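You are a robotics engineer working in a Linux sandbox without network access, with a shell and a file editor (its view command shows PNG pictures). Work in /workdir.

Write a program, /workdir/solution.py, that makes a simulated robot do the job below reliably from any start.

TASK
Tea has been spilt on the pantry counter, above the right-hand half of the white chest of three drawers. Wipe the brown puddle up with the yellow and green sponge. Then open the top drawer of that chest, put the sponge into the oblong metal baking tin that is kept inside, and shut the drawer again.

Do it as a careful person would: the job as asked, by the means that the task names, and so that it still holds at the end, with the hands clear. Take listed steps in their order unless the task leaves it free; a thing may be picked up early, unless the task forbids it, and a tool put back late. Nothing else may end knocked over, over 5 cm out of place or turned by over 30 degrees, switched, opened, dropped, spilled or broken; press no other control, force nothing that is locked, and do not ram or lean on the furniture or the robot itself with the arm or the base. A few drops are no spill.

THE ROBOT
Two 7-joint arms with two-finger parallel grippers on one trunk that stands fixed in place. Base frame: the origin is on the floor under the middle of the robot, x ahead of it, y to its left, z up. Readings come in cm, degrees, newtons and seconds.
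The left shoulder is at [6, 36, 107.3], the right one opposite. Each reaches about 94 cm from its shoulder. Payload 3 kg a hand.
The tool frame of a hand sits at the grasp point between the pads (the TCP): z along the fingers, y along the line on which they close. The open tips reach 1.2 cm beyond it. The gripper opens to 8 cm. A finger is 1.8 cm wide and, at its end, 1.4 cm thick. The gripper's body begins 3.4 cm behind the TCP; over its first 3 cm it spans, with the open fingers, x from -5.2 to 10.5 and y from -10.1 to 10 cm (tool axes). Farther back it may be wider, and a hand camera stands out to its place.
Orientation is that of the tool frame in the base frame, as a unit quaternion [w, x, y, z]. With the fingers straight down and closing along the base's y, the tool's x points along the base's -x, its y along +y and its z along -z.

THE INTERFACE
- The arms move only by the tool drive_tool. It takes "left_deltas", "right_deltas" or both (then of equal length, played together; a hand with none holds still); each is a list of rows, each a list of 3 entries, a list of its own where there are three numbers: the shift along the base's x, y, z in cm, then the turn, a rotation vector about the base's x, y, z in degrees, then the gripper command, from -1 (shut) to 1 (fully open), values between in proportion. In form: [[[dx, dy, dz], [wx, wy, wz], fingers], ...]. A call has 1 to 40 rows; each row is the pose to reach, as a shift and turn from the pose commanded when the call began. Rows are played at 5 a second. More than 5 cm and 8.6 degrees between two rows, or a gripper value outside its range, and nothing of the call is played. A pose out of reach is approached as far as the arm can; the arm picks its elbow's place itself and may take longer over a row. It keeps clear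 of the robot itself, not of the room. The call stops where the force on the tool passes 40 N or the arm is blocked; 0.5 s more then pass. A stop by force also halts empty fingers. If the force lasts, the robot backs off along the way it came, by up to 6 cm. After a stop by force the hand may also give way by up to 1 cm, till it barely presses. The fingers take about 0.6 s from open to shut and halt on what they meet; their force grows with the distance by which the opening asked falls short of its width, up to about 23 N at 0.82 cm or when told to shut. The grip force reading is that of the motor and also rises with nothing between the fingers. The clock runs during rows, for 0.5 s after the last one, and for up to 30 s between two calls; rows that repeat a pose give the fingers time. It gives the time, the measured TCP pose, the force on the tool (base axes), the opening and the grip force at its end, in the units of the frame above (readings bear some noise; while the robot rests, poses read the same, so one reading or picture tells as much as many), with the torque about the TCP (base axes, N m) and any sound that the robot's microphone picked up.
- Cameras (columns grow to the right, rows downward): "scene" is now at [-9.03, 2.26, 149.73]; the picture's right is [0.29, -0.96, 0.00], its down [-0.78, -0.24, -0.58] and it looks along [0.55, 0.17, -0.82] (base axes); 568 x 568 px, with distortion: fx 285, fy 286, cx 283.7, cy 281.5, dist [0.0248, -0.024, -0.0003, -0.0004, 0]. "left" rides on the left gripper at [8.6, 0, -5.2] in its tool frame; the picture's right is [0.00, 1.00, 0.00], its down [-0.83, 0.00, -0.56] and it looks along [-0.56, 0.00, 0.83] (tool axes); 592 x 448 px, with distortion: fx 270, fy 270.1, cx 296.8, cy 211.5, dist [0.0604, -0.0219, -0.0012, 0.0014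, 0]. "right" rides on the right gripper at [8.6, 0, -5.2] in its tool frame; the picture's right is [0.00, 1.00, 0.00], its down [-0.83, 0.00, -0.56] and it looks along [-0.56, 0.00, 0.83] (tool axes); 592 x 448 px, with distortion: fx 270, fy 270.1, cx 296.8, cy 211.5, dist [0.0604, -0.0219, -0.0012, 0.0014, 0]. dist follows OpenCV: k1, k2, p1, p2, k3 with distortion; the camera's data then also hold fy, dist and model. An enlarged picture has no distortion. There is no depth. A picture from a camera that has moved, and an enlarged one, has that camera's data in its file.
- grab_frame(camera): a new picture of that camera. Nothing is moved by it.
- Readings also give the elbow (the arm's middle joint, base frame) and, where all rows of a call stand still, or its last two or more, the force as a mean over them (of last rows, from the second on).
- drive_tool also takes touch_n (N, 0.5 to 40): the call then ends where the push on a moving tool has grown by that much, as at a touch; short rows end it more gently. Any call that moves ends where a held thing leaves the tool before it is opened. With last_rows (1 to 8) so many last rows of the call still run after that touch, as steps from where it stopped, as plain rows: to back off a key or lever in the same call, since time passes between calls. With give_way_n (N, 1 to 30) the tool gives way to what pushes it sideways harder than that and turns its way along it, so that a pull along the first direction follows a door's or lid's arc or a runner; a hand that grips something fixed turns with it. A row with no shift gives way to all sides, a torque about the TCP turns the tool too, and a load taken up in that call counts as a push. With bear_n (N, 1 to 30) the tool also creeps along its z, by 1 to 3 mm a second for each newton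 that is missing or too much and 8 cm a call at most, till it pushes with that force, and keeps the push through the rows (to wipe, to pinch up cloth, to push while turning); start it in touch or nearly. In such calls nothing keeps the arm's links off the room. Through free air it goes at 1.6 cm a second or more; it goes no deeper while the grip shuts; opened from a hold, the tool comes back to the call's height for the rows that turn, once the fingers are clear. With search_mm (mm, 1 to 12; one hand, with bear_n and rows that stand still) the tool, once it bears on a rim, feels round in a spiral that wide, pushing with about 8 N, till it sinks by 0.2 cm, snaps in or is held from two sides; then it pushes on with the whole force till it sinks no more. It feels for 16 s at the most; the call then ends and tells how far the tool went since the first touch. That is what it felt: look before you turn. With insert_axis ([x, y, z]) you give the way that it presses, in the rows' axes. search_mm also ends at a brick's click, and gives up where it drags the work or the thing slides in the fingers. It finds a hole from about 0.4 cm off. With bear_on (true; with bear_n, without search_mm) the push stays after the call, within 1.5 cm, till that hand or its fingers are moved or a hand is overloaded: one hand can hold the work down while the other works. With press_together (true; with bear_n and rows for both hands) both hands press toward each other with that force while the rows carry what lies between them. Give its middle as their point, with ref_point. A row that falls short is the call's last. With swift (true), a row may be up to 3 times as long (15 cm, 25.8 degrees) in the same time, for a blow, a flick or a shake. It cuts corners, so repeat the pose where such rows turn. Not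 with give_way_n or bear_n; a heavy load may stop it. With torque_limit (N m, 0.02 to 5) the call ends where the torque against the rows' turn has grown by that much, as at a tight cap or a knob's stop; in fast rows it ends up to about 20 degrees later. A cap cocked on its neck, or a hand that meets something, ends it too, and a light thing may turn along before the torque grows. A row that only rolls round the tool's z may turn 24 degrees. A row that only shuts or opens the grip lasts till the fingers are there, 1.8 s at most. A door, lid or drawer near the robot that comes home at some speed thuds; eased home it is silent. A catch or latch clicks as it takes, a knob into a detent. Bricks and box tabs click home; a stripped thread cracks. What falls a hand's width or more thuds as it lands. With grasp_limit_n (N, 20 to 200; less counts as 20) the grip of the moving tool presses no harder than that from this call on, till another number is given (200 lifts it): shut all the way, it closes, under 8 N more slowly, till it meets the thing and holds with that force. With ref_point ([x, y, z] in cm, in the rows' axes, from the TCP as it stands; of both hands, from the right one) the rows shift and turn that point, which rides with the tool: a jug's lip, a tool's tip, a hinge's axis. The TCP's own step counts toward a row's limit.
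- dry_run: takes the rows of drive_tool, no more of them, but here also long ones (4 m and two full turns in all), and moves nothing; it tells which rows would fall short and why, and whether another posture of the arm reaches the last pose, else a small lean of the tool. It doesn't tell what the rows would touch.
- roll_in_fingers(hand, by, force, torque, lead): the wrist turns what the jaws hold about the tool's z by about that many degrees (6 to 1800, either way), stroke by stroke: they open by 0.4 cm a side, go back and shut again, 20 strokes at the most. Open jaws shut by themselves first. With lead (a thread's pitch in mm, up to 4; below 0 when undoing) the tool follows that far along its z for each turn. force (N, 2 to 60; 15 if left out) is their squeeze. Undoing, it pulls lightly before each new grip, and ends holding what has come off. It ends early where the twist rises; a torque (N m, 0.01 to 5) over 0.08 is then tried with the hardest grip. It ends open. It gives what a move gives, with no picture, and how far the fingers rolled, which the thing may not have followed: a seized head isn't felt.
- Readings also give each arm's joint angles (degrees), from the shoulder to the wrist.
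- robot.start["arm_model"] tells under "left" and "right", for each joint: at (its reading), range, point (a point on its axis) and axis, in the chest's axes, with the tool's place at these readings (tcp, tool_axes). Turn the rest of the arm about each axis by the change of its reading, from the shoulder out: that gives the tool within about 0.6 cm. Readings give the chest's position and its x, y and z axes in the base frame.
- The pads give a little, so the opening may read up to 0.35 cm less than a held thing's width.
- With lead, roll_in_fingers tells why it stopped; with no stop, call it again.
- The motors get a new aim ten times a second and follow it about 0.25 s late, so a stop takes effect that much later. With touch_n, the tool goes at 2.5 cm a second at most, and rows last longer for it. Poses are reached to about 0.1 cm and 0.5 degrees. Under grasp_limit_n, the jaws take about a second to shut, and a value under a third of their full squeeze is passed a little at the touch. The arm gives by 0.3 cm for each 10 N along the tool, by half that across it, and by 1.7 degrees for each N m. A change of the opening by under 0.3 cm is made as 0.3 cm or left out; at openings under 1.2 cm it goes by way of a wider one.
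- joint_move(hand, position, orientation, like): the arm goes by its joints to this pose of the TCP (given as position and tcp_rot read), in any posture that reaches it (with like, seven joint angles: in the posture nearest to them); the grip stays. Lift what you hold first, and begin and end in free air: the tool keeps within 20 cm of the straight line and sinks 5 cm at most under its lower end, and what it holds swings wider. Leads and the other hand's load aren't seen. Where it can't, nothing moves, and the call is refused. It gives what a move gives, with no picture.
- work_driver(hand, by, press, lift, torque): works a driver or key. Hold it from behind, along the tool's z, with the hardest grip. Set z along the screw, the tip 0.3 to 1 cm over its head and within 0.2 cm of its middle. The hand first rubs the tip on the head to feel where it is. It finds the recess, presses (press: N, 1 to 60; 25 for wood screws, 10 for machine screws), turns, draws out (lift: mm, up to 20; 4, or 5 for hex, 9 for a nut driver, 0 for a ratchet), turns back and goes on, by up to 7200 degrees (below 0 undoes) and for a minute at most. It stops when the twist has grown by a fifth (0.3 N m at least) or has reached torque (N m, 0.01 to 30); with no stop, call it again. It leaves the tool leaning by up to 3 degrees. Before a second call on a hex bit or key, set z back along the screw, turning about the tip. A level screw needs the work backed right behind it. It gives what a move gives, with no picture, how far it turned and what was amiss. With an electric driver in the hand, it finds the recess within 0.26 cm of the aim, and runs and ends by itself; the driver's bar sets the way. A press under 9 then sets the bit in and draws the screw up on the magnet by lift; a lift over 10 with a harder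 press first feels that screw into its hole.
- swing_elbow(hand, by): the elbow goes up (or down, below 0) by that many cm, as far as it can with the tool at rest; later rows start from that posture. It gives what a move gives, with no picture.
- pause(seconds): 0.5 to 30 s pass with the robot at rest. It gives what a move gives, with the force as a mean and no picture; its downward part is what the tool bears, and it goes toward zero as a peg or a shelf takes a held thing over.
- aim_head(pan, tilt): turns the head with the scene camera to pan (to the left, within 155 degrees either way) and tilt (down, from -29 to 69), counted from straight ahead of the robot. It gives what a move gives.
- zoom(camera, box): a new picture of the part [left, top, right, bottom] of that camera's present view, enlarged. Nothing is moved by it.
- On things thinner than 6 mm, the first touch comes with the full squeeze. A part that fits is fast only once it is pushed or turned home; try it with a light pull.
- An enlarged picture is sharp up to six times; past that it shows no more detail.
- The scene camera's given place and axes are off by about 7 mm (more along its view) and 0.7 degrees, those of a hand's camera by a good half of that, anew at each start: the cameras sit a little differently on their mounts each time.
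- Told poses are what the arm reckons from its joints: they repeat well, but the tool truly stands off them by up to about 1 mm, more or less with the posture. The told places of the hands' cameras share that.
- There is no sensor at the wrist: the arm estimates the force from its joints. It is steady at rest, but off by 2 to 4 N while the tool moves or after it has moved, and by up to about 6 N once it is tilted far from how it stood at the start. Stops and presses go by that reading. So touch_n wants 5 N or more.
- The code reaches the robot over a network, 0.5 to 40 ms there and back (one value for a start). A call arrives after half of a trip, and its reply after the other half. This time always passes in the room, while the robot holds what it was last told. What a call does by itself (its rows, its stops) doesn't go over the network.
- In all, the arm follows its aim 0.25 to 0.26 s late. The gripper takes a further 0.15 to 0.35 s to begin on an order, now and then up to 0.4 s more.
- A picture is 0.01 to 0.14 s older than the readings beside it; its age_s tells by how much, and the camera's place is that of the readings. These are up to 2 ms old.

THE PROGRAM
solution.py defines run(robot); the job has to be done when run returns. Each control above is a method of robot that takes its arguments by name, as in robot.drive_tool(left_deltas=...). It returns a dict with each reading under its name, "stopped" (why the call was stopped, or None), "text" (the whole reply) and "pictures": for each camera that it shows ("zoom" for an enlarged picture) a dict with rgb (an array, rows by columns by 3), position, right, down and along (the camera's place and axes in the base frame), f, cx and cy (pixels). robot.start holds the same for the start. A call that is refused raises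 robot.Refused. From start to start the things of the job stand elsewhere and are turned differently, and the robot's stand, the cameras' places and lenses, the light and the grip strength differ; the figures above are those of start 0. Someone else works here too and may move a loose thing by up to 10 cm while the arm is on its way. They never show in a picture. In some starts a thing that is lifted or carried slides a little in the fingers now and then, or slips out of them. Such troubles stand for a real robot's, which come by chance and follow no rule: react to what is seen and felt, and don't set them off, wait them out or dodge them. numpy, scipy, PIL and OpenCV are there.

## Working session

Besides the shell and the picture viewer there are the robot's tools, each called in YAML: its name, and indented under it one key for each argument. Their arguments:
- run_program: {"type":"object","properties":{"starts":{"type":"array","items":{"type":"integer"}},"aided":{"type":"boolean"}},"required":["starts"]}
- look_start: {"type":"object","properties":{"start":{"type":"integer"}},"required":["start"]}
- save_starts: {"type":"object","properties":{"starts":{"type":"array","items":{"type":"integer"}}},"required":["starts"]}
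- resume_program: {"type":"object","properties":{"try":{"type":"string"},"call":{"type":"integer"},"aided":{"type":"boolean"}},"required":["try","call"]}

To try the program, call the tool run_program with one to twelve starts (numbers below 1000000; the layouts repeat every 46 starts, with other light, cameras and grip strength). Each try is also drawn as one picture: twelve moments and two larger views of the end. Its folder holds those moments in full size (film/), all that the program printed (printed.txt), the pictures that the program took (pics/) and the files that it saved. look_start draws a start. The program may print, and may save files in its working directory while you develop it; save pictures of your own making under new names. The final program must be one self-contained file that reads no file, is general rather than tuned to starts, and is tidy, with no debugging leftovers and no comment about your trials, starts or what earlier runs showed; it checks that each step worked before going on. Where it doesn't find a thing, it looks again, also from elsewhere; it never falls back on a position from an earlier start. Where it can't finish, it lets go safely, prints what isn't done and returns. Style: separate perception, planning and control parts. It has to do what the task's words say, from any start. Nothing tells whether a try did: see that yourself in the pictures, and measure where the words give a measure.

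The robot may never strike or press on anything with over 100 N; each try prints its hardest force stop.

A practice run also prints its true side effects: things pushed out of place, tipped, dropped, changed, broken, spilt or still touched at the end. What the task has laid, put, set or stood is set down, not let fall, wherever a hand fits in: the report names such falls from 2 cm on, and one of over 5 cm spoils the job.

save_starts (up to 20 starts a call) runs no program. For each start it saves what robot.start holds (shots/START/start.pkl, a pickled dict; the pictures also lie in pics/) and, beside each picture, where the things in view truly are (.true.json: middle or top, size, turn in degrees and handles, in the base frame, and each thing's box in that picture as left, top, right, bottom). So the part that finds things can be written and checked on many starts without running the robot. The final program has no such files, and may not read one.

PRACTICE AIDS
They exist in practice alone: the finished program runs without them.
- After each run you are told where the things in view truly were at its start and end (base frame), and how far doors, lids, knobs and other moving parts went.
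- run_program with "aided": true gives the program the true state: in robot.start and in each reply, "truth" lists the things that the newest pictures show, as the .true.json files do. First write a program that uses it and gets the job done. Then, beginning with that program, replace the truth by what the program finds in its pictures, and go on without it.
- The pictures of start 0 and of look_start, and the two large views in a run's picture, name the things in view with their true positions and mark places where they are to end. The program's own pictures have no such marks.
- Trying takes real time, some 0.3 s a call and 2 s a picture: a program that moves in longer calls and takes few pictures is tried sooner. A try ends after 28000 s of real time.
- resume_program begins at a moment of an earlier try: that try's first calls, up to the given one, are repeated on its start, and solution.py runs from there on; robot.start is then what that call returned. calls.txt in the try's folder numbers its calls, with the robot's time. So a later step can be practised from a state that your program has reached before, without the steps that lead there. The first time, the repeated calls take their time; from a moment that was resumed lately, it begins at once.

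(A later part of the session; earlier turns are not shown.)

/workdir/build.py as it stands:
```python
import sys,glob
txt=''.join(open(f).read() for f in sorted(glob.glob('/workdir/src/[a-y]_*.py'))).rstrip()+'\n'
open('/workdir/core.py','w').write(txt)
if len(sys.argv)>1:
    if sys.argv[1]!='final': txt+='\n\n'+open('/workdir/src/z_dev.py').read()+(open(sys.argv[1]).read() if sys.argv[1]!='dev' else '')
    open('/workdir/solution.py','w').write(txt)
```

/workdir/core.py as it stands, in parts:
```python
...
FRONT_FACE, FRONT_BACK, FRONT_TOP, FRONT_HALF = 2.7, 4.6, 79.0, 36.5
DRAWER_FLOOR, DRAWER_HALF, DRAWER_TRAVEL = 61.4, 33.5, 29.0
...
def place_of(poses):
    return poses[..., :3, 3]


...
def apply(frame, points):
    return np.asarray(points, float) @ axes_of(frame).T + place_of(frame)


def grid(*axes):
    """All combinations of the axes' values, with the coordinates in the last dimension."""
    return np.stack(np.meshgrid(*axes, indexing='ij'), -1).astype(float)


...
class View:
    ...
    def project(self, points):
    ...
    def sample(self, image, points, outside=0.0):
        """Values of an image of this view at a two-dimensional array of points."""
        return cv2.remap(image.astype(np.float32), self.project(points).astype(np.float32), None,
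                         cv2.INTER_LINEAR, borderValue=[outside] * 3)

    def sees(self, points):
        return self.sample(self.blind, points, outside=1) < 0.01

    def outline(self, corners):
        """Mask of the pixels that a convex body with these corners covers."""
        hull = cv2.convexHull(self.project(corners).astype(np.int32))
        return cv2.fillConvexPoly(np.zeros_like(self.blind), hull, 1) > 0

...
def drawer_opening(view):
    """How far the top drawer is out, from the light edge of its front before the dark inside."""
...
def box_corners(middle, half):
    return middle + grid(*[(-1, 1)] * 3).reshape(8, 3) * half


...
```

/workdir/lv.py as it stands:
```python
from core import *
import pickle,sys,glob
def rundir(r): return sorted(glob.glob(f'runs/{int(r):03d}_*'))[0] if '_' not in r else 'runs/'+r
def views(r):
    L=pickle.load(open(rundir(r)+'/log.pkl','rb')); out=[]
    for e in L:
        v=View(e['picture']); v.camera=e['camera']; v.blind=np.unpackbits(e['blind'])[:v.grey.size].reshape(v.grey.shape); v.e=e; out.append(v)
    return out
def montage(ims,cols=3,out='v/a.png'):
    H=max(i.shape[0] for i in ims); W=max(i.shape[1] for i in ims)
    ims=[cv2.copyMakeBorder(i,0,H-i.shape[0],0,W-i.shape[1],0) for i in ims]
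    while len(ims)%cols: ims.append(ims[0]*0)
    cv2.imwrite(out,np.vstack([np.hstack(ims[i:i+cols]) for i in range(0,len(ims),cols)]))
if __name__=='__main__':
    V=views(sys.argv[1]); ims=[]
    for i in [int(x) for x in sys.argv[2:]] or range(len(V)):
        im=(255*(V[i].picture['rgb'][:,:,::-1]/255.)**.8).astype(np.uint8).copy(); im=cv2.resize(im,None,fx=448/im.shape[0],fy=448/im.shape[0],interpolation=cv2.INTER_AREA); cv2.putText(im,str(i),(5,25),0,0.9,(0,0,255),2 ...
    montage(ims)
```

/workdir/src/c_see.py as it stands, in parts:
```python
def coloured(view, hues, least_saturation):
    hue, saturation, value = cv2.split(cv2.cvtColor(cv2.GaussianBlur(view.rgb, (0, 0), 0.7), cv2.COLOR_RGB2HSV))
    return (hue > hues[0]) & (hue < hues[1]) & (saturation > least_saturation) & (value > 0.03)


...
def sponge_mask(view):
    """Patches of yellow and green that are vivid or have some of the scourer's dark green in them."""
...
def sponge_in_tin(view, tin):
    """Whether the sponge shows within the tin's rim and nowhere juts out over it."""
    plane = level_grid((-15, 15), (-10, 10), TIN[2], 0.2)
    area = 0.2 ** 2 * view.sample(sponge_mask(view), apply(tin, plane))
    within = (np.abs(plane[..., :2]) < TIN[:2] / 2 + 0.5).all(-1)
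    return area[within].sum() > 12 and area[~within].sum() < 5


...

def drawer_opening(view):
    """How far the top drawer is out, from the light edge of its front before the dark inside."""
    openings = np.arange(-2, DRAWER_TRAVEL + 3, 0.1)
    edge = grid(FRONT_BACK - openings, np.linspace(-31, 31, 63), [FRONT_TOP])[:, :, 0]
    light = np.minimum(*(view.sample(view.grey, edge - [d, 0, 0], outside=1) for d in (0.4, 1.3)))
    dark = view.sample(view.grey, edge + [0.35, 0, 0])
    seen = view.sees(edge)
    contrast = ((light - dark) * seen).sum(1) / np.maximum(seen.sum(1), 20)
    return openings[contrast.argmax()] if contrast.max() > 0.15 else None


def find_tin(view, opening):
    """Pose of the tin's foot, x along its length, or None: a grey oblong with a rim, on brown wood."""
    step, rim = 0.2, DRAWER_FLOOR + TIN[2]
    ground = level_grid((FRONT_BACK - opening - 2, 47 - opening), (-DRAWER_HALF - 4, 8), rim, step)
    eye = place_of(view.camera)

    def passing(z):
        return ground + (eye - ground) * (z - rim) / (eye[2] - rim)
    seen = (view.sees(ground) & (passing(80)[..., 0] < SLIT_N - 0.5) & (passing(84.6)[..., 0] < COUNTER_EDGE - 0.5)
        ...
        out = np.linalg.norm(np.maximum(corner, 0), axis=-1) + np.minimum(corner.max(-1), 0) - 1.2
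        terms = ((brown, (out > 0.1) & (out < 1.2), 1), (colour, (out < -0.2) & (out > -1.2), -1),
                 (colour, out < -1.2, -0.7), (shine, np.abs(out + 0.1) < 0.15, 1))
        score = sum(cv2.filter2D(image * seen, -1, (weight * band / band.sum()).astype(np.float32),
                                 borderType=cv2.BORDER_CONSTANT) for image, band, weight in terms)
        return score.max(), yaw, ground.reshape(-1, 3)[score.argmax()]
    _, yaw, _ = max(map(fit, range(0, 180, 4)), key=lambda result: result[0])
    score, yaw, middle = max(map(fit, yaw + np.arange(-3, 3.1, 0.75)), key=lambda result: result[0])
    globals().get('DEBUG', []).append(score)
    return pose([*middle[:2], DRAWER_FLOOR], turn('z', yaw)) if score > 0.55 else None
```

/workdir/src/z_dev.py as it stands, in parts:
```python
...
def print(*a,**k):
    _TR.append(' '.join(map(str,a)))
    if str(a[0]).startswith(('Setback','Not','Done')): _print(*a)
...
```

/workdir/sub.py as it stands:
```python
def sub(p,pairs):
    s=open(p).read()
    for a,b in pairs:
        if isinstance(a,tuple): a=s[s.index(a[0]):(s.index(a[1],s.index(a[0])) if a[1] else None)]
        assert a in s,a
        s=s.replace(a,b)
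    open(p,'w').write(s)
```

```bash
cd /workdir && cat src/h_job.py
```

```text
# ------------------------------------------------------------------------------------------------
# The job
# ------------------------------------------------------------------------------------------------
# A spot to look from is the place of the camera and the point that it faces.
COUNTER_SPOTS = [((-15, -14, 108), (7, -14, 87)), ((-8, -24, 110), (10, -12, 87)), ((-8, 0, 112), (12, -8, 87))]
DRAWER_SPOTS = [((-23, -20, 102), (-5, -20, 66)), ((-18, -10, 98), (0, -20, 66)), ((-26, -26, 106), (0, -18, 66))]
COUNTER_AREA = (COUNTER_Z, (-2, 30), (-45, 20))
WIPE_LAPS, WIPE_SQUASH = 3, 0.35


def other(hand):
    return HANDS[hand == 'left']


class Job:
    def __init__(self, robot):
        self.rig = Rig(robot)
        self.planner = None
        self.rests = {}
        self.busy = None
        self.spot = None
        self.opening = 0.0
        self.tin = None
        self.tea = None
        self.sponge = None
        self.hold = None

    # Moving about

    def room(self, opening=None):
        if opening is not None:
            return pantry(self.rig.base, opening)
        return pantry(self.rig.base, self.opening, self.tin)

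    def settle_frame(self, base):
        self.rig.set_base(base)
        self.planner = Planner(self.rig.arms)

    def bystander(self, hand):
        """The spheres of the other arm, as it will stand while this hand works."""
        idle = other(hand)
        return self.rig.arms[idle].spheres(self.rests.get(idle, self.rig.joints(idle)))

    def plan(self, motion, hands=HANDS, stay=False):
        """The best feasible plan and the route to its start, or None."""
        plans = []
        for hand in sorted(hands, key=lambda hand: hand != (self.busy or 'right')):
            plan = self.planner.plan_for(hand, motion, self.rig.joints(hand), self.bystander(hand), stay)
            route = [] if stay or plan is None else self.route(hand, plan.joints, plan.legs[0].width)
            if plan is not None and route is not None:
                plans.append(plan._replace(route=route, cost=plan.cost + 2 * len(plans)))
                if plan.cost < 1.5 * len(plan.legs):
                    break
        return min(plans, key=lambda plan: plan.cost, default=None)

    def route(self, hand, joints, width):
        leg = Leg(self.room(), max(width, self.rig.width[hand]))
        return self.planner.route(hand, self.rig.joints(hand), joints, leg, self.bystander(hand))

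    def begin(self, plan):
        """Bring the plan's hand to the first corner of its path."""
        if plan is None:
            raise Setback('neither arm has room for the next move')
        if self.busy != plan.hand:
            self.rest()
        self.busy, self.spot = plan.hand, None
        self.rig.follow(plan.hand, plan.route)
        self.rig.width[plan.hand] = plan.legs[0].width
        self.rig.move(plan.hand, [plan.corners[0]] * 3)
        return plan

    def rest(self):
        if self.busy:
            route = self.route(self.busy, self.rests[self.busy], 0)
            if route is None:
                raise Setback(f'the {self.busy} arm finds no way back')
            self.rig.follow(self.busy, route)
            self.busy = self.spot = None

    def views(self, spots):
        """Pictures by a hand's camera, from one spot after the other."""
        for spot in spots:
            if spot != self.spot:
                plan = self.plan(look_motion(self.room(), *np.array(spot)))
                if plan is None:
                    continue
                self.begin(plan)
                self.spot = spot
            yield self.rig.hand_view(self.busy)

    # Finding things

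    def find_chest_by_head(self, picture=None):
        rig = self.rig
        pan, tilt = rig.state['head pan, tilt']
        for aim in None, (pan + 35, tilt), (pan - 35, tilt), (0, 35):
            if aim:
                rig.aim_head(*aim)
            chest = find_chest(rig.head_view(None if aim else picture, in_base=True))
            if chest is not None:
                rig.head_frame = chest
                self.settle_frame(np.linalg.inv(chest))
                return
        raise Failure('the chest of drawers is not to be seen')

    def locate_chest(self):
        """Fix the chest's frame, roughly by the head and then closely by a hand's camera."""
        rig = self.rig
        self.find_chest_by_head(rig.robot.start['pictures']['scene'])
        for hand in HANDS:
            self.rests[hand] = self.begin(self.plan(rest_motion(self.room(), rig.base, hand), [hand])).joints
            self.busy = None
        x, y, z = apply(np.linalg.inv(rig.base), [-3, -5, 80]) - rig.robot.start['pictures']['scene']['position']
        rig.aim_head(np.degrees(np.arctan2(y, x)), np.degrees(np.arctan2(-z, np.hypot(x, y))))
        self.find_chest_by_head()
        for view in self.views(COUNTER_SPOTS):
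            error = chest_error(view)
            if error is not None:
                self.settle_frame(np.linalg.inv(error) @ rig.base)
                return True
        raise Failure('the chest of drawers cannot be made out from close by')

    def locate_sponge(self):
        for view in self.views(COUNTER_SPOTS):
            self.sponge = find_sponge(view, *COUNTER_AREA)
            if self.sponge:
                return
        raise Failure('the sponge is not to be seen')

    def locate_tea(self, spots):
        """Note the outline of the tea, if there is any to be seen."""
        for view in self.views(spots):
            tea = find_tea(view)
            if len(tea) > 40:
                self.tea = cv2.convexHull(tea.astype(np.float32))[:, 0]
                return

    def measure_opening(self, spots):
        for view in self.views(spots):
            opening = drawer_opening(view)
            if opening is not None:
                self.opening = max(opening, 0)
                return opening
        raise Failure("the drawer's front is not to be seen")

    def look_into_tin(self):
        """Note where the tin is; returns whether the sponge lies in it."""
        for view in self.views(DRAWER_SPOTS):
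            self.tin = find_tin(view, self.opening)
            if self.tin is not None:
                return sponge_in_tin(view, self.tin)
        raise Failure('the baking tin is not to be seen')

    # Handling the sponge

    def take_sponge(self, onward, grip):
        """Grasp and lift the sponge so that the onward motion can follow; returns the plan."""
        self.locate_sponge()
        for attempt in range(5):
            plan = self.plan(after_pick(self.room(), self.sponge, onward, grip))
            if plan is None and attempt < 2:
                self.free_sponge()
            elif plan is not None and self.grasp(self.begin(plan)):
                return plan
        raise Setback('the sponge could not be taken')

    def free_sponge(self):
        """Bring the sponge to a place with more room: carried if the fingers fit round it, else slid."""
        plan = self.plan(after_pick(self.room(), self.sponge, set_down_motion(self.room()), FETCHING_GRIP))
        if plan is None:
            plan = self.begin(self.plan(drag_motion(self.room(), self.sponge)))
            self.rig.drive(plan.hand, plan.corners[1:3], 0.5, touch_n=15)
            self.rig.move(plan.hand, [lifted(self.rig.tool(plan.hand), 5)])
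        elif self.grasp(self.begin(plan)):
            self.set_sponge_down(plan)
        self.locate_sponge()

    def grasp(self, plan):
        """From the hover, take the sponge if it still lies where the plan has it; returns whether it did."""
        rig, planned = self.rig, self.sponge
        seen = find_sponge(rig.hand_view(plan.hand), *COUNTER_AREA)
        if seen is not None:
            self.sponge = seen._replace(pose=aligned(seen.pose, planned.pose))
            if has_moved(planned.pose, seen.pose):
                return False
            hover, grasp = self.sponge.pose @ np.linalg.inv(planned.pose) @ plan.corners[:2]
            touched = rig.drive(plan.hand, [hover, grasp], 1, touch_n=7)
            if not touched and sponge_match(rig.hand_view(plan.hand), seen) > 0.45:
                rig.set_fingers(plan.hand, GRIP_WIDTH)
                self.hold = plan.legs[1].hold
                self.carry([plan.corners[2]], 1)
                return True
            rig.move(plan.hand, [hover])
        self.locate_sponge()
        return False

    def carry(self, corners, step=2.0, **options):
        """Drive with the sponge in the fingers; with touch_n, returns whether it met something."""
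        stopped = self.rig.drive(self.busy, corners, step, **options)
        if not self.rig.gripping(self.busy):
            self.hold = None
            raise Setback('the sponge is no longer in the fingers')
        if stopped and not options:
            raise Setback(f'the {self.busy} hand was held up: {stopped}')
        return stopped

    def lay_down(self, way, down):
        """Carry the sponge along the way, lower it onto the counter and let go."""
        self.carry(way)
        self.carry([down], 0.4, touch_n=5)
        self.hold = None
        self.rig.set_fingers(self.busy, 8)
        self.rig.move(self.busy, [lifted(down, 7)])

    def set_sponge_down(self, plan):
        *_, via, over, down, _ = plan.corners
        self.lay_down([via, over], down)

    def let_go_in_tin(self):
        """Open the fingers; where the tin's walls stop them, do it from a little higher up."""
        rig, hand = self.rig, self.busy
        self.hold = None
        for _ in range(3):
            for width in np.linspace(RELEASE_WIDTH - 1.6, RELEASE_WIDTH, 5):
                rig.set_fingers(hand, width)
            if rig.finger_gap(hand) > RELEASE_WIDTH - 0.3:
                return
            rig.set_fingers(hand, rig.finger_gap(hand) - 0.8)
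            rig.move(hand, [lifted(rig.tool(hand), 0.6)])

    # The steps

    def wipe(self):
        """Returns whether the counter is dry afterwards."""
        rig = self.rig
        if self.tea is None:
            self.locate_tea(COUNTER_SPOTS)
        if self.tea is None:
            raise Failure('the tea is not to be seen')
        plan = self.take_sponge(wipe_motion(self.room(), self.tea), WIPING_GRIP)
        _, grasp, start, via, over, *lap, _ = plan.corners
        lap = lifted(np.array(lap), -WIPE_SQUASH)
        try:
            self.carry([via, over])
            self.carry(lap[:1], 0.4, touch_n=10)
            for _ in range(WIPE_LAPS):
                self.carry(lap[1:], 1.0)
            self.tea = None
        finally:
            rig.drive(plan.hand, [lifted(rig.tool(plan.hand), 2.5)])
            if self.hold:
                aside = self.plan(in_hand(rig.tool(plan.hand), self.hold, set_down_motion(self.room())), [plan.hand], True)
                if aside is None:
                    self.lay_down([over, via, start], grasp)
                else:
                    self.set_sponge_down(aside)
        self.locate_tea(COUNTER_SPOTS[:1])
        return self.tea is None

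    def open_drawer(self):
        """Returns whether the drawer is out as far as it can come."""
        wanted, before = free_travel(self.rig.base), self.opening
        if before < 8:
            self.pull_handle(wanted)
        else:
            self.hook_front(wanted)
        opening = self.measure_opening(DRAWER_SPOTS)
        return opening > wanted - 1 or wanted - 4 < opening < before + 0.5

    def pull_handle(self, wanted):
        rig = self.rig
        plan = self.begin(self.plan(handle_motion(self.room, self.opening, wanted)))
        _, grasp, pulled, _ = plan.corners
        hand = plan.hand
        try:
            rig.move(hand, [backed(grasp, 3.5)], touch_n=8)
            if not rig.drive(hand, [backed(grasp, -1)], 0.3, touch_n=6):
                raise Setback("the fingers did not meet the drawer's front")
            rig.move(hand, [backed(rig.tool(hand), 0.15)])
            rig.set_fingers(hand, 0, give_way_n=5)
            start = rig.tool(hand)
            goal = shifted(start, place_of(pulled) - place_of(grasp))
            if not rig.drive(hand, [goal], 1, touch_n=34):
                rig.drive(hand, [goal], 0.3, touch_n=10)
            self.opening += start[0, 3] - rig.tool(hand)[0, 3]
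        finally:
            rig.set_fingers(hand, HANDLE_WIDTH)
            rig.drive(hand, [backed(rig.tool(hand), 4)], 1)

    def hook_front(self, wanted):
        rig = self.rig
        plan = self.begin(self.plan(hook_motion(self.room, self.opening, wanted)))
        _, hooked, pulled, _, _ = plan.corners
        try:
            rig.move(plan.hand, [hooked], 1, touch_n=8)
            if not rig.drive(plan.hand, [pulled], 1, touch_n=34):
                rig.drive(plan.hand, [pulled], 0.3, touch_n=10)
            self.opening = wanted
        finally:
            clear = shifted(rig.tool(plan.hand), [1.5, 0, 0])
            rig.drive(plan.hand, [clear, lifted(clear, 6)])

    def stow(self):
        """Returns whether the sponge lies in the tin."""
        rig = self.rig
        if self.look_into_tin():
            return True
        plan = self.take_sponge(stow_motion(self.room(), self.tin), STOWING_GRIP)
        _, grasp, start, high, low, over, final, clear = plan.corners[:8]
        way_out = []
        try:
            self.carry([high])
            tin = find_tin(rig.hand_view(plan.hand), self.opening)
            if tin is not None and has_moved(self.tin, tin):
                raise Setback('the tin has been moved')
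            for last, corner in (high, low), (low, over):
                way_out.insert(0, last)
                if self.carry([corner], 1, touch_n=9):
                    raise Setback('the hand met something in the drawer')
            way_out.insert(0, over)
            self.carry([final], 0.4, touch_n=6)
            if rig.tool(plan.hand)[2, 3] > final[2, 3] + 1:
                raise Setback('the sponge does not go down into the tin')
            self.let_go_in_tin()
            way_out.insert(0, clear)
        finally:
            rig.drive(plan.hand, way_out or [rig.tool(plan.hand)], 1.5)
            if self.hold:
                self.lay_down([start], grasp)
        return self.look_into_tin()

    def shut_drawer(self):
        """Returns whether the drawer is shut."""
        rig = self.rig
        self.tin = None
        plan = self.begin(self.plan(shut_motion(self.room, self.opening)))
        _, ready, begin, midway, home, away = plan.corners
        try:
            rig.move(plan.hand, [ready], touch_n=8)
            if not rig.drive(plan.hand, [begin, midway, shifted(home, [-1.5, 0, 0])], 1, touch_n=34):
                push = -rig.force(plan.hand)[0]
                rig.drive(plan.hand, [shifted(home, [0.6, 0, 0])], 0.25, touch_n=np.clip(32 - push, 8, 32))
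            self.opening = max(home[0, 3] - rig.tool(plan.hand)[0, 3], 0)
        finally:
            rig.drive(plan.hand, [shifted(rig.tool(plan.hand), place_of(away) - place_of(home))])
        return self.measure_opening(COUNTER_SPOTS[:1] + DRAWER_SPOTS) < 0.6


def persist(step, tries=5):
    """Do a step until it reports that it has worked."""
    for _ in range(tries):
        try:
            if step():
                return
        except Setback as setback:
            print(f'Setback: {setback}.')
    raise Failure('several tries came to nothing')


def run(robot):
    job = Job(robot)
    steps = {'find the chest of drawers': job.locate_chest,
             'wipe up the tea': job.wipe,
             'open the drawer': job.open_drawer,
             'put the sponge into the tin': job.stow,
             'shut the drawer': job.shut_drawer}
    undone = []
    for name, step in steps.items():
        if undone and not (step == job.shut_drawer and job.opening > 0):
            undone.append(name)
            continue
        try:
            persist(step)
        except (Failure, robot.Refused) as reason:
            undone.append(f'{name} ({reason})')
    try:
        job.rest()
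    except (Setback, robot.Refused) as reason:
        undone.append(f'draw the hand back ({reason})')
    print(f"Not done: {'; '.join(undone)}." if undone else 'Done.')
```

```bash
cd /workdir && export OMP_NUM_THREADS=1 && cp -r src src_v3 && python3 - <<'E'
from sub import sub
sub('src/c_see.py',[("    globals().get('DEBUG', []).append(score)\n","")])
E
python3 build.py final && wc solution.py
```

```text
 1418  7950 69624 solution.py
```

run_program:
  starts: [10]

```text
start 10: the program ran to its end; ended at 329 s after 143 calls; force stops 0; side effects: none; picture: runs/022_start10/film.png
truly, at the start (base frame, cm): sponge middle [66.0, 14.5, 89.1]; top pantry drawer middle [71.0, 21.7, 67.0], slid to 0.0 (shut 0.0, open 29.6); loaf pan middle [92.9, 12.6, 64.4], turned -135.0 degrees; black tea box middle [54.4, 38.1, 90.3], turned -130.0 degrees; chai tea box middle [47.7, 44.8, 90.3], turned -136.0 degrees; wooden tray middle [59.5, 40.5, 90.4], turned -135.0 degrees; lemon tea box middle [62.0, 45.8, 90.3], turned -133.0 degrees; mint tea box middle [55.3, 52.5, 90.3], turned -139.0 degrees; microwave door middle [80.9, -51.8, 98.7], turned to 0.0 degrees (shut 0.0, open 95.0); kettle switch middle [79.3, 23.6, 91.3], turned to 0.0 degrees (shut 0.0, open 14.0); toaster browning dial middle [96.3, -30.6, 91.3], turned to 100.0 degrees (shut 0.0, open 250.0); toaster cancel button middle [98.9, -25.2, 91.3], slid to -0.0 (shut 0.0, open 0.2)
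truly, at the end (base frame, cm): sponge middle [91.6, 13.7, 63.4]; top pantry drawer middle [71.0, 21.7, 67.0], slid to 0.0 (shut 0.0, open 29.6); loaf pan middle [92.9, 12.6, 64.4], turned -135.0 degrees; chai tea box middle [47.7, 44.8, 90.3], turned -136.0 degrees; black tea box middle [54.4, 38.1, 90.3], turned -130.0 degrees; mint tea box middle [55.3, 52.5, 90.3], turned -139.0 degrees; wooden tray middle [59.5, 40.5, 90.4], turned -135.0 degrees; lemon tea box middle [62.0, 45.8, 90.3], turned -133.0 degrees; microwave stop button middle [66.4, -64.6, 94.9], slid to -0.0 (shut 0.0, open 0.3)
truly, parts that move: top pantry drawer slides from 0 (shut) to 296 (open) mm: 0 at the start, 0 to 275.8 on the way, 0 at the end; microwave door turns from 0 (shut) to 95 (open) degrees: 0 at the start, 0 to 0 on the way, 0 at the end; kettle switch turns from 0 (shut) to 14 (open) degrees: 0 at the start, 0 to 0 on the way, 0 at the end; toaster browning dial turns from 0 (shut) to 250 (open) degrees: 100 at the start, 100 to 100 on the way, 100 at the end; toaster cancel button slides from 0 (shut) to 2 (open) mm: -0 at the start, -0 to -0 on the way, -0 at the end; microwave timer dial turns from 0 (shut) to 180 (open) degrees: 0 at the start, 0 to 0 on the way, 0 at the end; microwave stop button slides from 0 (shut) to 3 (open) mm: -0 at the start, -0 to -0 on the way, -0 at the end; microwave start button slides from 0 (shut) to 3 (open) mm: -0 at the start, -0 to -0 on the way, -0 at the end
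Not done: shut the drawer (several tries came to nothing).
```

```bash
cd /workdir && export OMP_NUM_THREADS=1 && python3 build.py dev && ls runs/022_start10 runs/022_start10/pics | head -60; tail -40 runs/022_start10/calls.txt | cut -c1-200; cat runs/022_start10/printed.txt
```

```text
runs/022_start10:
calls.txt
film
film.png
pics
printed.txt
solution.py

runs/022_start10/pics:
000_left.json
000_left.png
000_right.json
000_right.png
000_scene.json
000_scene.png
010_scene.json
010_scene.png
015_right.json
015_right.png
016_right.json
016_right.png
017_right.json
017_right.png
021_right.json
021_right.png
024_right.json
024_right.png
044_right.json
044_right.png
070_right.json
070_right.png
071_right.json
071_right.png
074_right.json
074_right.png
078_right.json
078_right.png
080_right.json
080_right.png
085_right.json
085_right.png
100_right.json
100_right.png
116_right.json
116_right.png
130_right.json
130_right.png
144_right.json
144_right.png
158_right.json
158_right.png
171_right.json
171_right.png
104 238.0 s drive_tool
105 238.0 s grab_frame
106 241.9 s joint_move
107 243.9 s joint_move
108 245.2 s joint_move
109 247.5 s drive_tool
110 249.6 s drive_tool
111 256.9 s drive_tool
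112 259.3 s drive_tool
113 260.4 s drive_tool
114 263.4 s joint_move
115 264.8 s joint_move
116 266.4 s drive_tool
117 266.4 s grab_frame
118 270.4 s joint_move
119 271.9 s joint_move
120 273.0 s joint_move
121 274.6 s drive_tool
122 276.7 s drive_tool
123 284.0 s drive_tool
124 286.4 s drive_tool
125 287.5 s drive_tool
126 290.2 s joint_move
127 291.8 s joint_move
128 293.4 s drive_tool
129 293.4 s grab_frame
130 298.5 s joint_move
131 300.6 s joint_move
132 302.2 s drive_tool
133 304.4 s drive_tool
134 311.7 s drive_tool
135 314.0 s drive_tool
136 316.1 s drive_tool
137 318.9 s joint_move
138 320.5 s joint_move
139 322.1 s drive_tool
140 322.1 s grab_frame
141 324.1 s joint_move
142 326.6 s joint_move
143 328.5 s joint_move
Not done: shut the drawer (several tries came to nothing).
```

View /workdir/runs/022_start10/film.png

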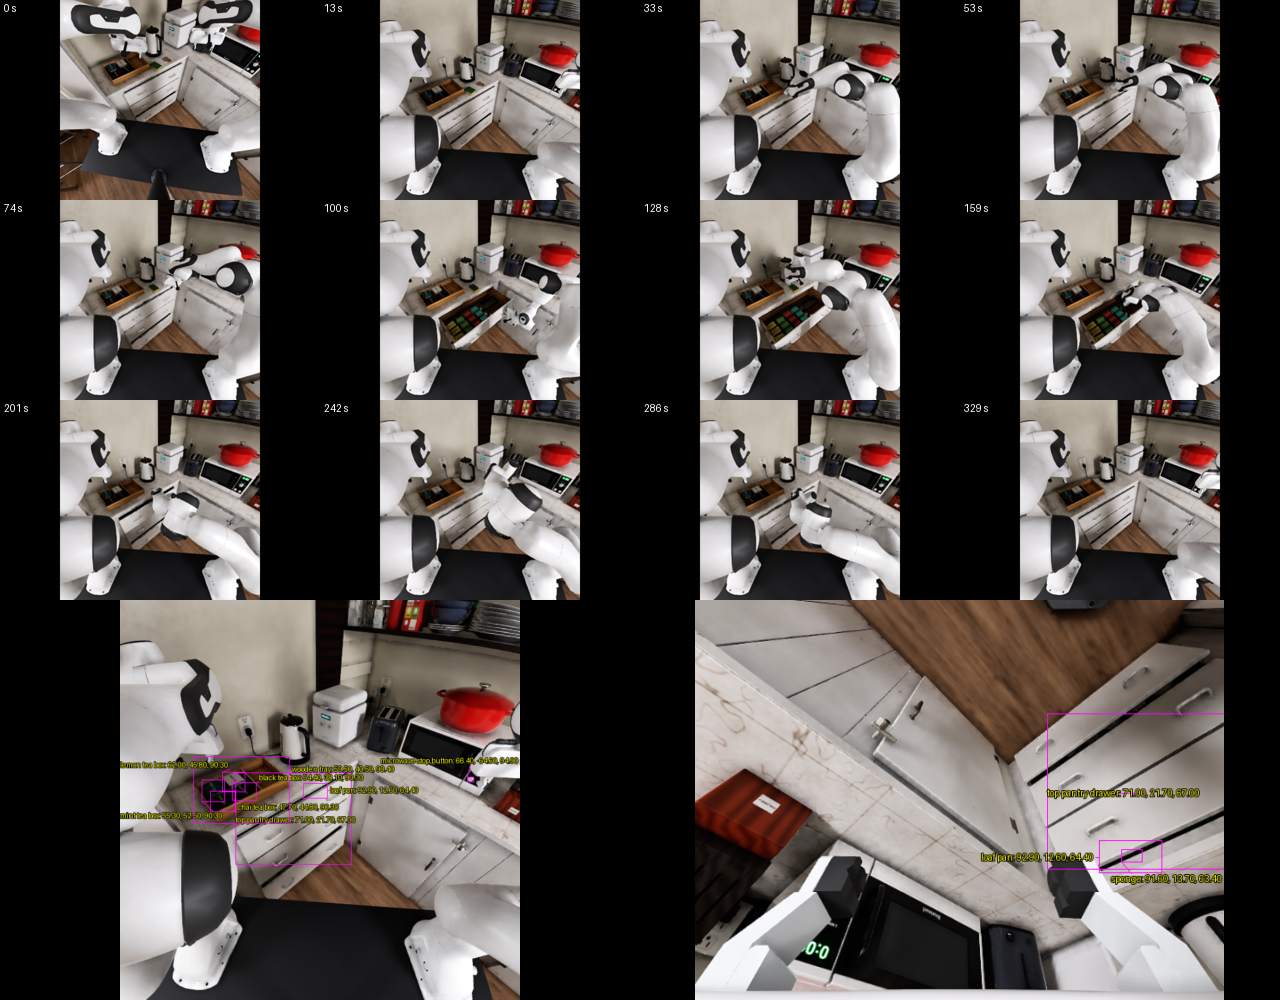

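```bash
cd /workdir && export OMP_NUM_THREADS=1 && cat > to.py <<'E'
from lv import *
for d in sorted(glob.glob('runs/0[12]*')):
    import os
    if not os.path.exists(d+'/log.pkl') or int(d[5:8])<int(sys.argv[1]): continue
    try: V=views(d[5:])
    except Exception as e: continue
    out=[]
    for i,v in enumerate(V):
        if v.e.get('caller')=='views' or v.e.get('hand'):
            t=v.e['truth'].get('top pantry drawer')
            o=drawer_opening(v)
            cam=place_of(v.camera)
            if cam[0]<-10 and cam[2]>97: out.append('%d:%s'%(i,None if o is None else round(o,1)))
    print(d[5:],*out)
E
python3 to.py 17; cat runs/022_start10/pics/171_right.json
```

```text
017_start0 2:14.6 3:12.4 4:12.4 9:0.0 10:29.2 11:29.2 12:14.5 23:29.3 24:0.1
017_start1 2:-0.2 3:0.1 4:0.1 9:0.1 10:29.3 11:29.3 12:15.1 21:29.3 22:0.1
017_start2 2:0.2 3:0.1 4:0.1 9:0.0 10:9.0 11:29.2 12:None 13:29.7 14:29.3 15:14.4 24:29.3 25:0.0
017_start3 2:-0.1 3:0.0 4:0.1 9:0.3 10:22.6 11:22.6 12:14.5 21:22.5 22:0.0
017_start4 2:13.7 3:0.0 4:0.1 9:0.1 10:22.5 11:22.5 12:14.8 25:22.5 26:0.1
017_start6 2:0.1 3:0.0 4:0.1 9:0.2 10:29.3 11:29.3 12:14.6 21:29.4 22:-0.1
017_start7 2:-0.9 3:0.0 4:0.0 5:0.0 6:0.0 7:0.0 8:-0.1 9:0.0 10:0.0 11:0.0
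017_start8 2:0.3 3:0.1 4:0.1 9:0.1 10:29.3 11:29.3 12:14.4 21:29.3 22:0.1
018_start6 2:0.3 3:29.2 4:29.2
019_start6 2:0.3 3:29.3 4:29.3
020_start13 2:-0.1 3:0.0 4:-0.1 7:-0.2 8:22.7 9:22.7 10:14.5 13:14.5 16:14.4 17:22.7 18:14.4 21:14.6 24:14.6 25:22.7 26:14.5 29:14.3 32:14.5 33:22.7 34:14.6 37:14.4 40:14.4 41:22.7 42:14.5 45:14.3 48:14.4 49:-0.1
020_start4 2:-0.6 3:-0.1 4:-0.1 7:-0.1 8:22.0 9:22.0 10:14.8 13:14.8 16:15.1 17:22.0 18:14.8 21:15.0 24:16.3 25:21.8 26:-0.5
020_start6 2:0.1 3:-0.1 4:-0.1 7:-0.1 8:29.0 9:29.0 10:14.9 13:None 14:29.1 15:-0.4
020_start7 2:-1.1 3:-0.2 4:-0.2 5:0.2 8:0.2 11:0.2 12:23.3 13:23.3 14:14.4 18:23.4 19:0.2
021_start10 2:14.3 3:13.1 4:13.1 7:-0.1 10:-0.1 11:-0.1 14:-0.2 17:-0.2 18:-0.1 21:-0.2 24:-0.1 25:-0.1 28:-0.1 31:-0.1 32:-0.1 35:-0.1 38:-0.2
021_start11 2:-1.5 3:-0.2 4:-0.2 7:-0.3 8:29.0 9:29.0 10:14.4 14:29.0 15:-0.2
021_start12 2:-1.0 3:-0.1 4:-0.1 7:-0.3 10:-0.2 11:29.1 12:29.0 13:14.5 17:29.1 18:-0.1
021_start13 2:-0.1 3:0.0 4:0.0 7:-0.2 8:22.6 9:22.6 10:14.5 13:16.0 14:22.7 15:-0.1
021_start14 2:0.7 3:-0.1 4:-0.1 7:0.0 8:8.9 9:29.3 10:29.3 11:29.3 12:29.3 13:-0.1
021_start15 2:-0.3 3:-0.1 4:-0.1 7:-0.1 8:22.1 9:22.1 10:14.2 14:22.3 15:-0.1
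021_start19 2:14.2 3:12.8 4:12.8 7:0.0 8:28.9 9:28.9 10:14.4 13:None 14:29.0 15:-0.1
021_start20 2:-1.3 3:-0.2 4:-0.2 7:0.0 8:29.1 9:29.1 10:14.8 13:None 14:29.1 15:-0.2
021_start24 2:-1.6 3:-0.2 4:-0.2 7:-0.3 8:29.1 9:29.1 10:14.3 13:14.7 14:29.1 15:-0.2
021_start9 2:-0.8 3:-0.2 4:-0.2 7:-0.2 8:29.0 9:29.0 10:14.5 14:28.9 15:-0.1
{"position": [59.08, -10.53, 107.92], "right": [-0.7245, 0.6892, -0.0062], "down": [0.4681, 0.4986, 0.7295], "along": [0.5059, 0.5256, -0.6839], "f": 270.0, "cx": 296.8, "cy": 211.5, "fy": 270.1, "dist": [0.0604, -0.0219, -0.0012, 0.0014, 0], "model": "radial", "age_s": 0.109}
```

View /workdir/runs/022_start10/pics/171_right.png

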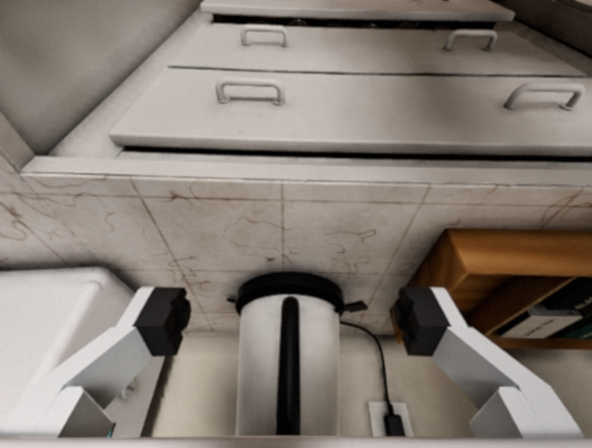

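```bash
cd /workdir && export OMP_NUM_THREADS=1 && cat > to.py <<'E'
from lv import *
import os
from scipy.signal import find_peaks
def prof(view):
    openings = np.arange(-2, DRAWER_TRAVEL + 3, 0.1)
    edge = grid(FRONT_BACK - openings, np.linspace(-31, 31, 63), [FRONT_TOP])[:, :, 0]
    light = np.minimum(*(view.sample(view.grey, edge - [d, 0, 0], outside=1) for d in (0.4, 1.3)))
    dark = view.sample(view.grey, edge + [0.35, 0, 0])
    seen = view.sees(edge)
    c=np.where(seen,(light-dark)/np.maximum(light,0.3),np.nan)
    ok=seen.sum(1)>=20
    c[~ok]=0
    return openings,np.nanpercentile(c,25,axis=1),((light - dark) * seen).sum(1) / np.maximum(seen.sum(1), 20)
for d in sorted(glob.glob('runs/0[12]*')):
    if not os.path.exists(d+'/log.pkl') or int(d[5:8])<int(sys.argv[1]): continue
    V=views(d[5:]); out=[]; last=None
    for i,v in enumerate(V):
        if v.e.get('caller')=='views' and i>2:
            cam=place_of(v.camera)
            if last is not None and np.abs(cam-last).max()<0.01: continue
            last=cam
            o,q,m=prof(v)
            p=find_peaks(q,0.1,distance=8)[0]
            out.append('%d:'%i+','.join('%.1f(%d|%d)'%(o[k],100*q[k],100*m[k]) for k in p))
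    print(d[5:],*out[:5])
E
python3 to.py 17
```

```text
017_start0 3:-0.3(98|43),1.1(25|26),8.6(16|17),12.2(53|62) 9:0.0(98|59),1.1(28|27),9.5(36|30),13.8(12|48) 10:27.9(27|14),29.3(95|98) 12:14.5(73|82) 23:28.0(29|16),29.3(95|96)
017_start1 3:0.0(98|63),1.1(26|28),9.8(43|37) 9:0.0(98|64),1.1(27|28),9.7(38|33) 10:28.1(29|11),29.3(91|106) 12:15.1(72|81) 21:27.9(29|12),29.3(93|107)
017_start2 3:0.0(98|68),1.0(22|25) 9:-0.3(98|57),1.0(23|25) 10:9.0(81|84) 11:28.0(36|16) 12:0.0(10|5)
017_start3 3:0.0(98|59),1.1(26|29),9.8(14|29),14.1(13|47),15.1(13|18) 9:0.2(85|49),1.4(20|23),14.3(13|30) 10:22.3(90|66),30.0(39|47) 12:14.5(85|88) 21:22.3(92|68),30.2(41|54)
017_start4 3:0.0(97|57),1.1(30|32),10.1(32|35),14.8(11|34),15.9(10|16) 9:0.0(97|58),1.1(28|30),9.6(24|32),14.1(27|33) 10:22.5(92|87),30.5(44|56) 12:14.9(90|92) 25:22.4(94|85),30.3(35|48)
017_start6 3:0.0(97|60),1.1(26|27),9.6(24|23),13.8(12|47) 4:0.0(98|59),1.2(26|27),9.6(17|26),13.8(12|47) 9:0.1(98|64),1.2(21|23),10.0(21|26) 10:28.0(36|16),29.4(90|93) 12:14.5(74|83)
017_start7 3:-0.2(98|53),1.1(28|29),15.2(19|31) 5:-0.2(97|53),1.1(28|29),15.1(18|30)
017_start8 3:0.0(97|53),1.1(31|30),9.5(30|36),13.8(27|37) 9:0.0(97|54),1.2(28|29),9.7(22|20) 10:28.0(23|13),29.3(91|94) 12:14.3(78|80) 21:28.0(29|14),29.3(91|95)
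018_start6 3:27.8(36|17),29.2(93|97)
019_start6 3:27.9(39|15),29.3(91|95)
020_start13 3:-0.1(98|56),1.0(30|32),9.4(31|27),13.4(13|37),14.3(23|30) 4:-0.1(98|56),1.0(30|31),9.4(29|24),13.4(13|38),14.3(22|30) 7:-0.2(96|55),0.9(29|31),14.4(16|27) 8:22.5(95|77),23.9(10|17),29.8(29|45) 10:14.5(90|91)
020_start4 3:-0.2(97|56),0.9(28|29),10.0(27|33),14.7(19|34) 7:-0.2(98|58),0.9(27|30),9.5(22|33),14.5(15|21) 8:22.0(92|86),30.4(44|56) 10:14.9(81|86) 13:14.8(82|86)
020_start6 3:-0.2(98|59),1.0(25|27),9.5(31|26),13.8(12|43) 7:-0.2(98|64),0.9(23|24),9.8(13|22),14.2(10|46) 8:27.7(27|17),29.0(90|97) 10:14.9(70|80) 14:27.7(37|18),29.1(93|96)
020_start7 3:-0.3(97|56),1.0(29|31),14.8(18|29) 4:-0.3(97|56),1.0(29|31),14.8(18|29) 5:0.1(96|56),1.4(27|30),13.4(27|47) 8:0.1(96|56),1.4(28|30),14.2(15|26) 11:0.0(97|52),1.4(28|30),13.9(20|21)
021_start10 3:-0.3(97|49),0.9(30|29),9.0(18|19),13.0(72|60) 7:-0.3(97|48),0.9(31|30),14.0(19|24) 10:-0.3(97|47),0.9(31|30),14.0(20|21) 14:-0.3(97|48),1.0(31|31),9.4(20|19),13.8(14|41) 17:-0.3(97|48),1.0(31|31),14.0(22|20)
021_start11 3:-0.4(97|50),1.0(28|30),10.0(32|30) 7:-0.4(90|56),0.9(20|22),13.2(15|48) 8:27.7(36|16),29.0(94|101) 10:14.5(75|82) 14:27.7(32|15),29.0(90|100)
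021_start12 3:-0.2(97|59),1.0(27|28),9.8(29|33) 7:-0.3(98|66),0.8(24|26),9.4(31|35) 10:-0.3(98|64),0.7(25|28),9.4(33|33) 11:27.7(45|16),29.1(91|94) 13:14.5(75|82)
021_start13 3:-0.1(98|56),1.0(29|31),9.4(33|39),13.5(14|38),14.4(23|30) 7:-0.3(96|49),1.0(30|32),14.7(16|23) 8:22.5(94|81),29.9(30|45) 10:14.5(88|91) 14:22.5(91|86),29.9(33|44)
021_start14 3:-0.2(98|67),0.9(20|25),9.0(19|17),13.2(16|45) 7:-0.1(97|65),0.8(20|23),9.3(21|20),13.7(11|25) 8:8.9(79|85),29.4(35|44) 9:27.9(57|19),29.3(96|92) 10:27.9(55|23),29.3(97|92)
021_start15 3:-0.2(97|55),1.0(28|31),9.4(25|28),13.8(43|45),14.7(10|15) 7:-0.2(97|56),1.0(27|29),14.3(15|22) 8:22.1(93|83),29.9(44|57) 10:14.2(91|93) 14:22.2(95|81),23.6(14|15),30.9(44|55)
021_start19 3:-0.1(98|57),0.9(24|26),8.8(36|32),12.8(76|67) 7:-0.1(97|55),1.1(25|25),13.7(10|45) 8:27.6(42|16),29.0(96|97) 10:14.4(79|86) 14:27.7(49|20),29.0(93|96)
021_start20 3:-0.4(97|49),1.0(32|33),9.9(40|33),14.5(14|20),15.4(11|30) 7:-0.1(93|52),1.2(25|26),9.5(10|15),13.8(11|38) 8:27.8(28|14),29.1(92|98) 10:14.8(82|85) 14:27.8(31|15),29.1(91|94)
021_start24 3:-0.3(97|55),0.9(27|27),9.8(22|23) 7:-0.4(98|57),0.8(24|26),9.4(21|21) 8:27.8(32|18),29.1(92|95) 10:14.3(72|83) 14:27.8(46|19),29.1(92|95)
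021_start9 3:-0.3(97|51),0.9(30|30),9.8(25|24) 7:-0.3(98|62),0.9(24|24),9.0(17|28),13.1(13|46) 8:27.7(32|14),29.0(93|109) 10:14.7(76|82) 14:27.7(28|14),29.0(91|94)
```

```bash
cd /workdir && export OMP_NUM_THREADS=1 && python3 - <<'E'
from sub import sub
sub('src/c_see.py',[(('def drawer_opening','def find_tin'),'''def drawer_opening(view):
    """How far the top drawer is out, or None: its front is the first light edge before a black gap."""
    openings = np.arange(-2, DRAWER_TRAVEL + 3, 0.1)
    edge = grid(FRONT_BACK - openings, np.linspace(-31, 31, 63), [FRONT_TOP])[:, :, 0]
    light = np.minimum(*(view.sample(view.grey, edge - [d, 0, 0], outside=1) for d in (0.4, 1.3)))
    dark = view.sample(view.grey, edge + [0.35, 0, 0])
    seen = view.sees(edge)
    count = np.maximum(seen.sum(1), 20)
    sharp = (seen & (light > 0.3) & (dark < 0.32 * light)).sum(1) > 0.6 * count
    if not sharp.any():
        return None
    first = np.abs(openings - openings[sharp][0] - 0.5) < 1
    return openings[(first * ((light - dark) * seen).sum(1) / count).argmax()]


''')])
E
python3 build.py dev; cat > to.py <<'E'
from lv import *
import os
for d in sorted(glob.glob('runs/0[12]*')):
    if not os.path.exists(d+'/log.pkl') or int(d[5:8])<int(sys.argv[1]): continue
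    V=views(d[5:]); out=[]; last=None
    for i,v in enumerate(V):
        if v.e.get('caller')=='views' and i>2:
            cam=place_of(v.camera)
            if cam[0]>-13 or last is not None and np.abs(cam-last).max()<0.01: continue
            last=cam; o=drawer_opening(v)
            out.append('%d:%s'%(i,None if o is None else round(o,1)))
    print(d[5:],*out[:7])
E
python3 to.py 17
```

```text
017_start0 9:0.0 10:29.2 12:14.5 23:29.3 24:0.1
017_start1 3:0.1 9:0.1 10:29.3 12:15.1 21:29.3 22:0.1
017_start2 3:0.1 9:0.0 10:9.0 11:29.2 12:None 13:29.7 14:29.3
017_start3 3:0.0 9:0.3 10:22.6 12:14.5 21:22.5 22:0.0
017_start4 3:0.0 9:0.1 10:22.5 12:14.8 25:22.5 26:0.1
017_start6 3:0.0 4:0.1 9:0.2 10:29.3 12:14.6 21:29.4 22:-0.1
017_start7 3:0.0 5:0.0
017_start8 3:0.1 9:0.1 10:29.3 12:14.4 21:29.3 22:0.1
018_start6 3:29.2
019_start6 3:29.3
020_start13 3:0.0 4:-0.1 7:-0.2 8:22.7 10:14.5 13:14.5 16:14.4
020_start4 3:-0.1 7:-0.1 8:22.0 10:14.8 13:14.8 16:15.1 17:22.0
020_start6 3:-0.1 7:-0.1 8:29.0 10:14.9 14:29.1 15:-0.4
020_start7 3:-0.2 4:-0.2 5:0.2 8:0.2 11:0.2 12:23.3 14:14.4
021_start10 3:-0.2 7:-0.1 10:-0.1 14:-0.2 17:-0.2 21:-0.2 24:-0.1
021_start11 3:-0.2 7:-0.3 8:29.0 10:14.4 14:29.0 15:-0.2
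021_start12 3:-0.1 7:-0.3 10:-0.2 11:29.1 13:14.5 17:29.1 18:-0.1
021_start13 3:0.0 7:-0.2 8:22.6 10:14.5 14:22.7 15:-0.1
021_start14 3:-0.1 7:0.0 8:8.9 9:29.3 10:29.3 11:29.3 12:29.3
021_start15 3:-0.1 7:-0.1 8:22.1 10:14.2 14:22.3 15:-0.1
021_start19 3:0.0 7:0.0 8:28.9 10:14.4 14:29.0 15:-0.1
021_start20 3:-0.2 7:0.0 8:29.1 10:14.8 14:29.1 15:-0.2
021_start24 3:-0.2 7:-0.3 8:29.1 10:14.3 14:29.1 15:-0.2
021_start9 3:-0.2 7:-0.2 8:29.0 10:14.5 14:28.9 15:-0.1
```

```bash
cd /workdir && export OMP_NUM_THREADS=1 && python3 - <<'E'
from sub import sub
sub('src/c_see.py',[("    seen = view.sees(edge)\n    count","    seen = view.sees(edge) & view.sees(edge - [0.7, 0, 0])\n    count")])
E
python3 build.py dev; python3 to.py 17; python3 - <<'E'
from lv import *
V=views('017_start4'); v=V[25]
tin=find_tin(v,22.5); print(tin, sponge_in_tin(v,tin))
hsv=cv2.cvtColor(cv2.GaussianBlur(v.rgb,(0,0),0.7),cv2.COLOR_RGB2HSV)
m=coloured(v,(38,150),0.25)
im=v.picture['rgb'][:,:,::-1].copy()
p=v.project(apply(tin,[[0,0,3]]))[0].astype(int)
crop=lambda a:cv2.resize(a[max(p[1]-100,0):p[1]+100,p[0]-100:p[0]+100],None,fx=2.5,fy=2.5,interpolation=cv2.INTER_NEAREST)
o=im.copy(); o[sponge_mask(v)]=(0,0,255)
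o2=im.copy(); o2[m]=(255,0,255)
montage([crop(im),crop(o),crop(o2)])
ins=v.outline(apply(tin,box_corners(np.array([0,0,3]),np.array([11,5,0.1]))))&m
print(np.percentile(hsv[ins],[5,25,50,75,95],axis=0))
E
```

```text
017_start0 9:0.0 10:29.2 12:None 23:29.3 24:0.1
017_start1 3:0.1 9:0.1 10:29.3 12:None 21:29.3 22:0.1
017_start2 3:0.1 9:0.0 10:9.0 11:None 12:None 13:29.7 14:None
017_start3 3:0.0 9:0.3 10:22.6 12:None 21:22.5 22:0.0
017_start4 3:0.0 9:0.1 10:22.5 12:None 25:22.5 26:0.1
017_start6 3:0.0 4:0.1 9:0.2 10:29.3 12:None 21:29.4 22:-0.1
017_start7 3:0.0 5:0.0
017_start8 3:0.1 9:0.1 10:29.3 12:None 21:29.3 22:0.1
018_start6 3:29.2
019_start6 3:29.3
020_start13 3:0.0 4:-0.1 7:-0.1 8:22.7 10:None 13:None 16:None
020_start4 3:-0.1 7:-0.1 8:22.0 10:None 13:None 16:None 17:22.0
020_start6 3:-0.1 7:-0.1 8:29.0 10:None 14:29.1 15:-0.4
020_start7 3:-0.2 4:-0.2 5:0.2 8:0.2 11:0.2 12:23.3 14:None
021_start10 3:-0.2 7:-0.1 10:-0.1 14:-0.2 17:-0.2 21:-0.2 24:-0.1
021_start11 3:-0.2 7:-0.3 8:29.0 10:None 14:29.0 15:-0.2
021_start12 3:-0.1 7:-0.3 10:-0.2 11:29.1 13:None 17:29.1 18:-0.1
021_start13 3:0.0 7:-0.2 8:22.6 10:None 14:22.7 15:-0.1
021_start14 3:-0.1 7:0.0 8:8.9 9:28.9 10:29.0 11:29.1 12:29.1
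021_start15 3:-0.1 7:-0.1 8:22.1 10:None 14:22.3 15:-0.1
021_start19 3:0.0 7:0.0 8:28.9 10:None 14:29.0 15:-0.1
021_start20 3:-0.2 7:0.0 8:29.1 10:None 14:29.1 15:-0.2
021_start24 3:-0.2 7:-0.3 8:29.1 10:None 14:29.1 15:-0.2
021_start9 3:-0.2 7:-0.2 8:29.0 10:None 14:28.9 15:-0.1
[[ -0.88901714  -0.45787392   0.          -1.5       ]
 [  0.45787392  -0.88901714   0.         -17.9       ]
 [  0.           0.           1.          61.4       ]
 [  0.           0.           0.           1.        ]] False
[[38.54475021  0.31841128  0.06833428]
 [40.77339363  0.56061098  0.14401587]
 [42.01349258  0.77363181  0.50820127]
 [42.38859272  0.78558998  0.54032218]
 [42.82482471  0.81927948  0.55914688]]
```

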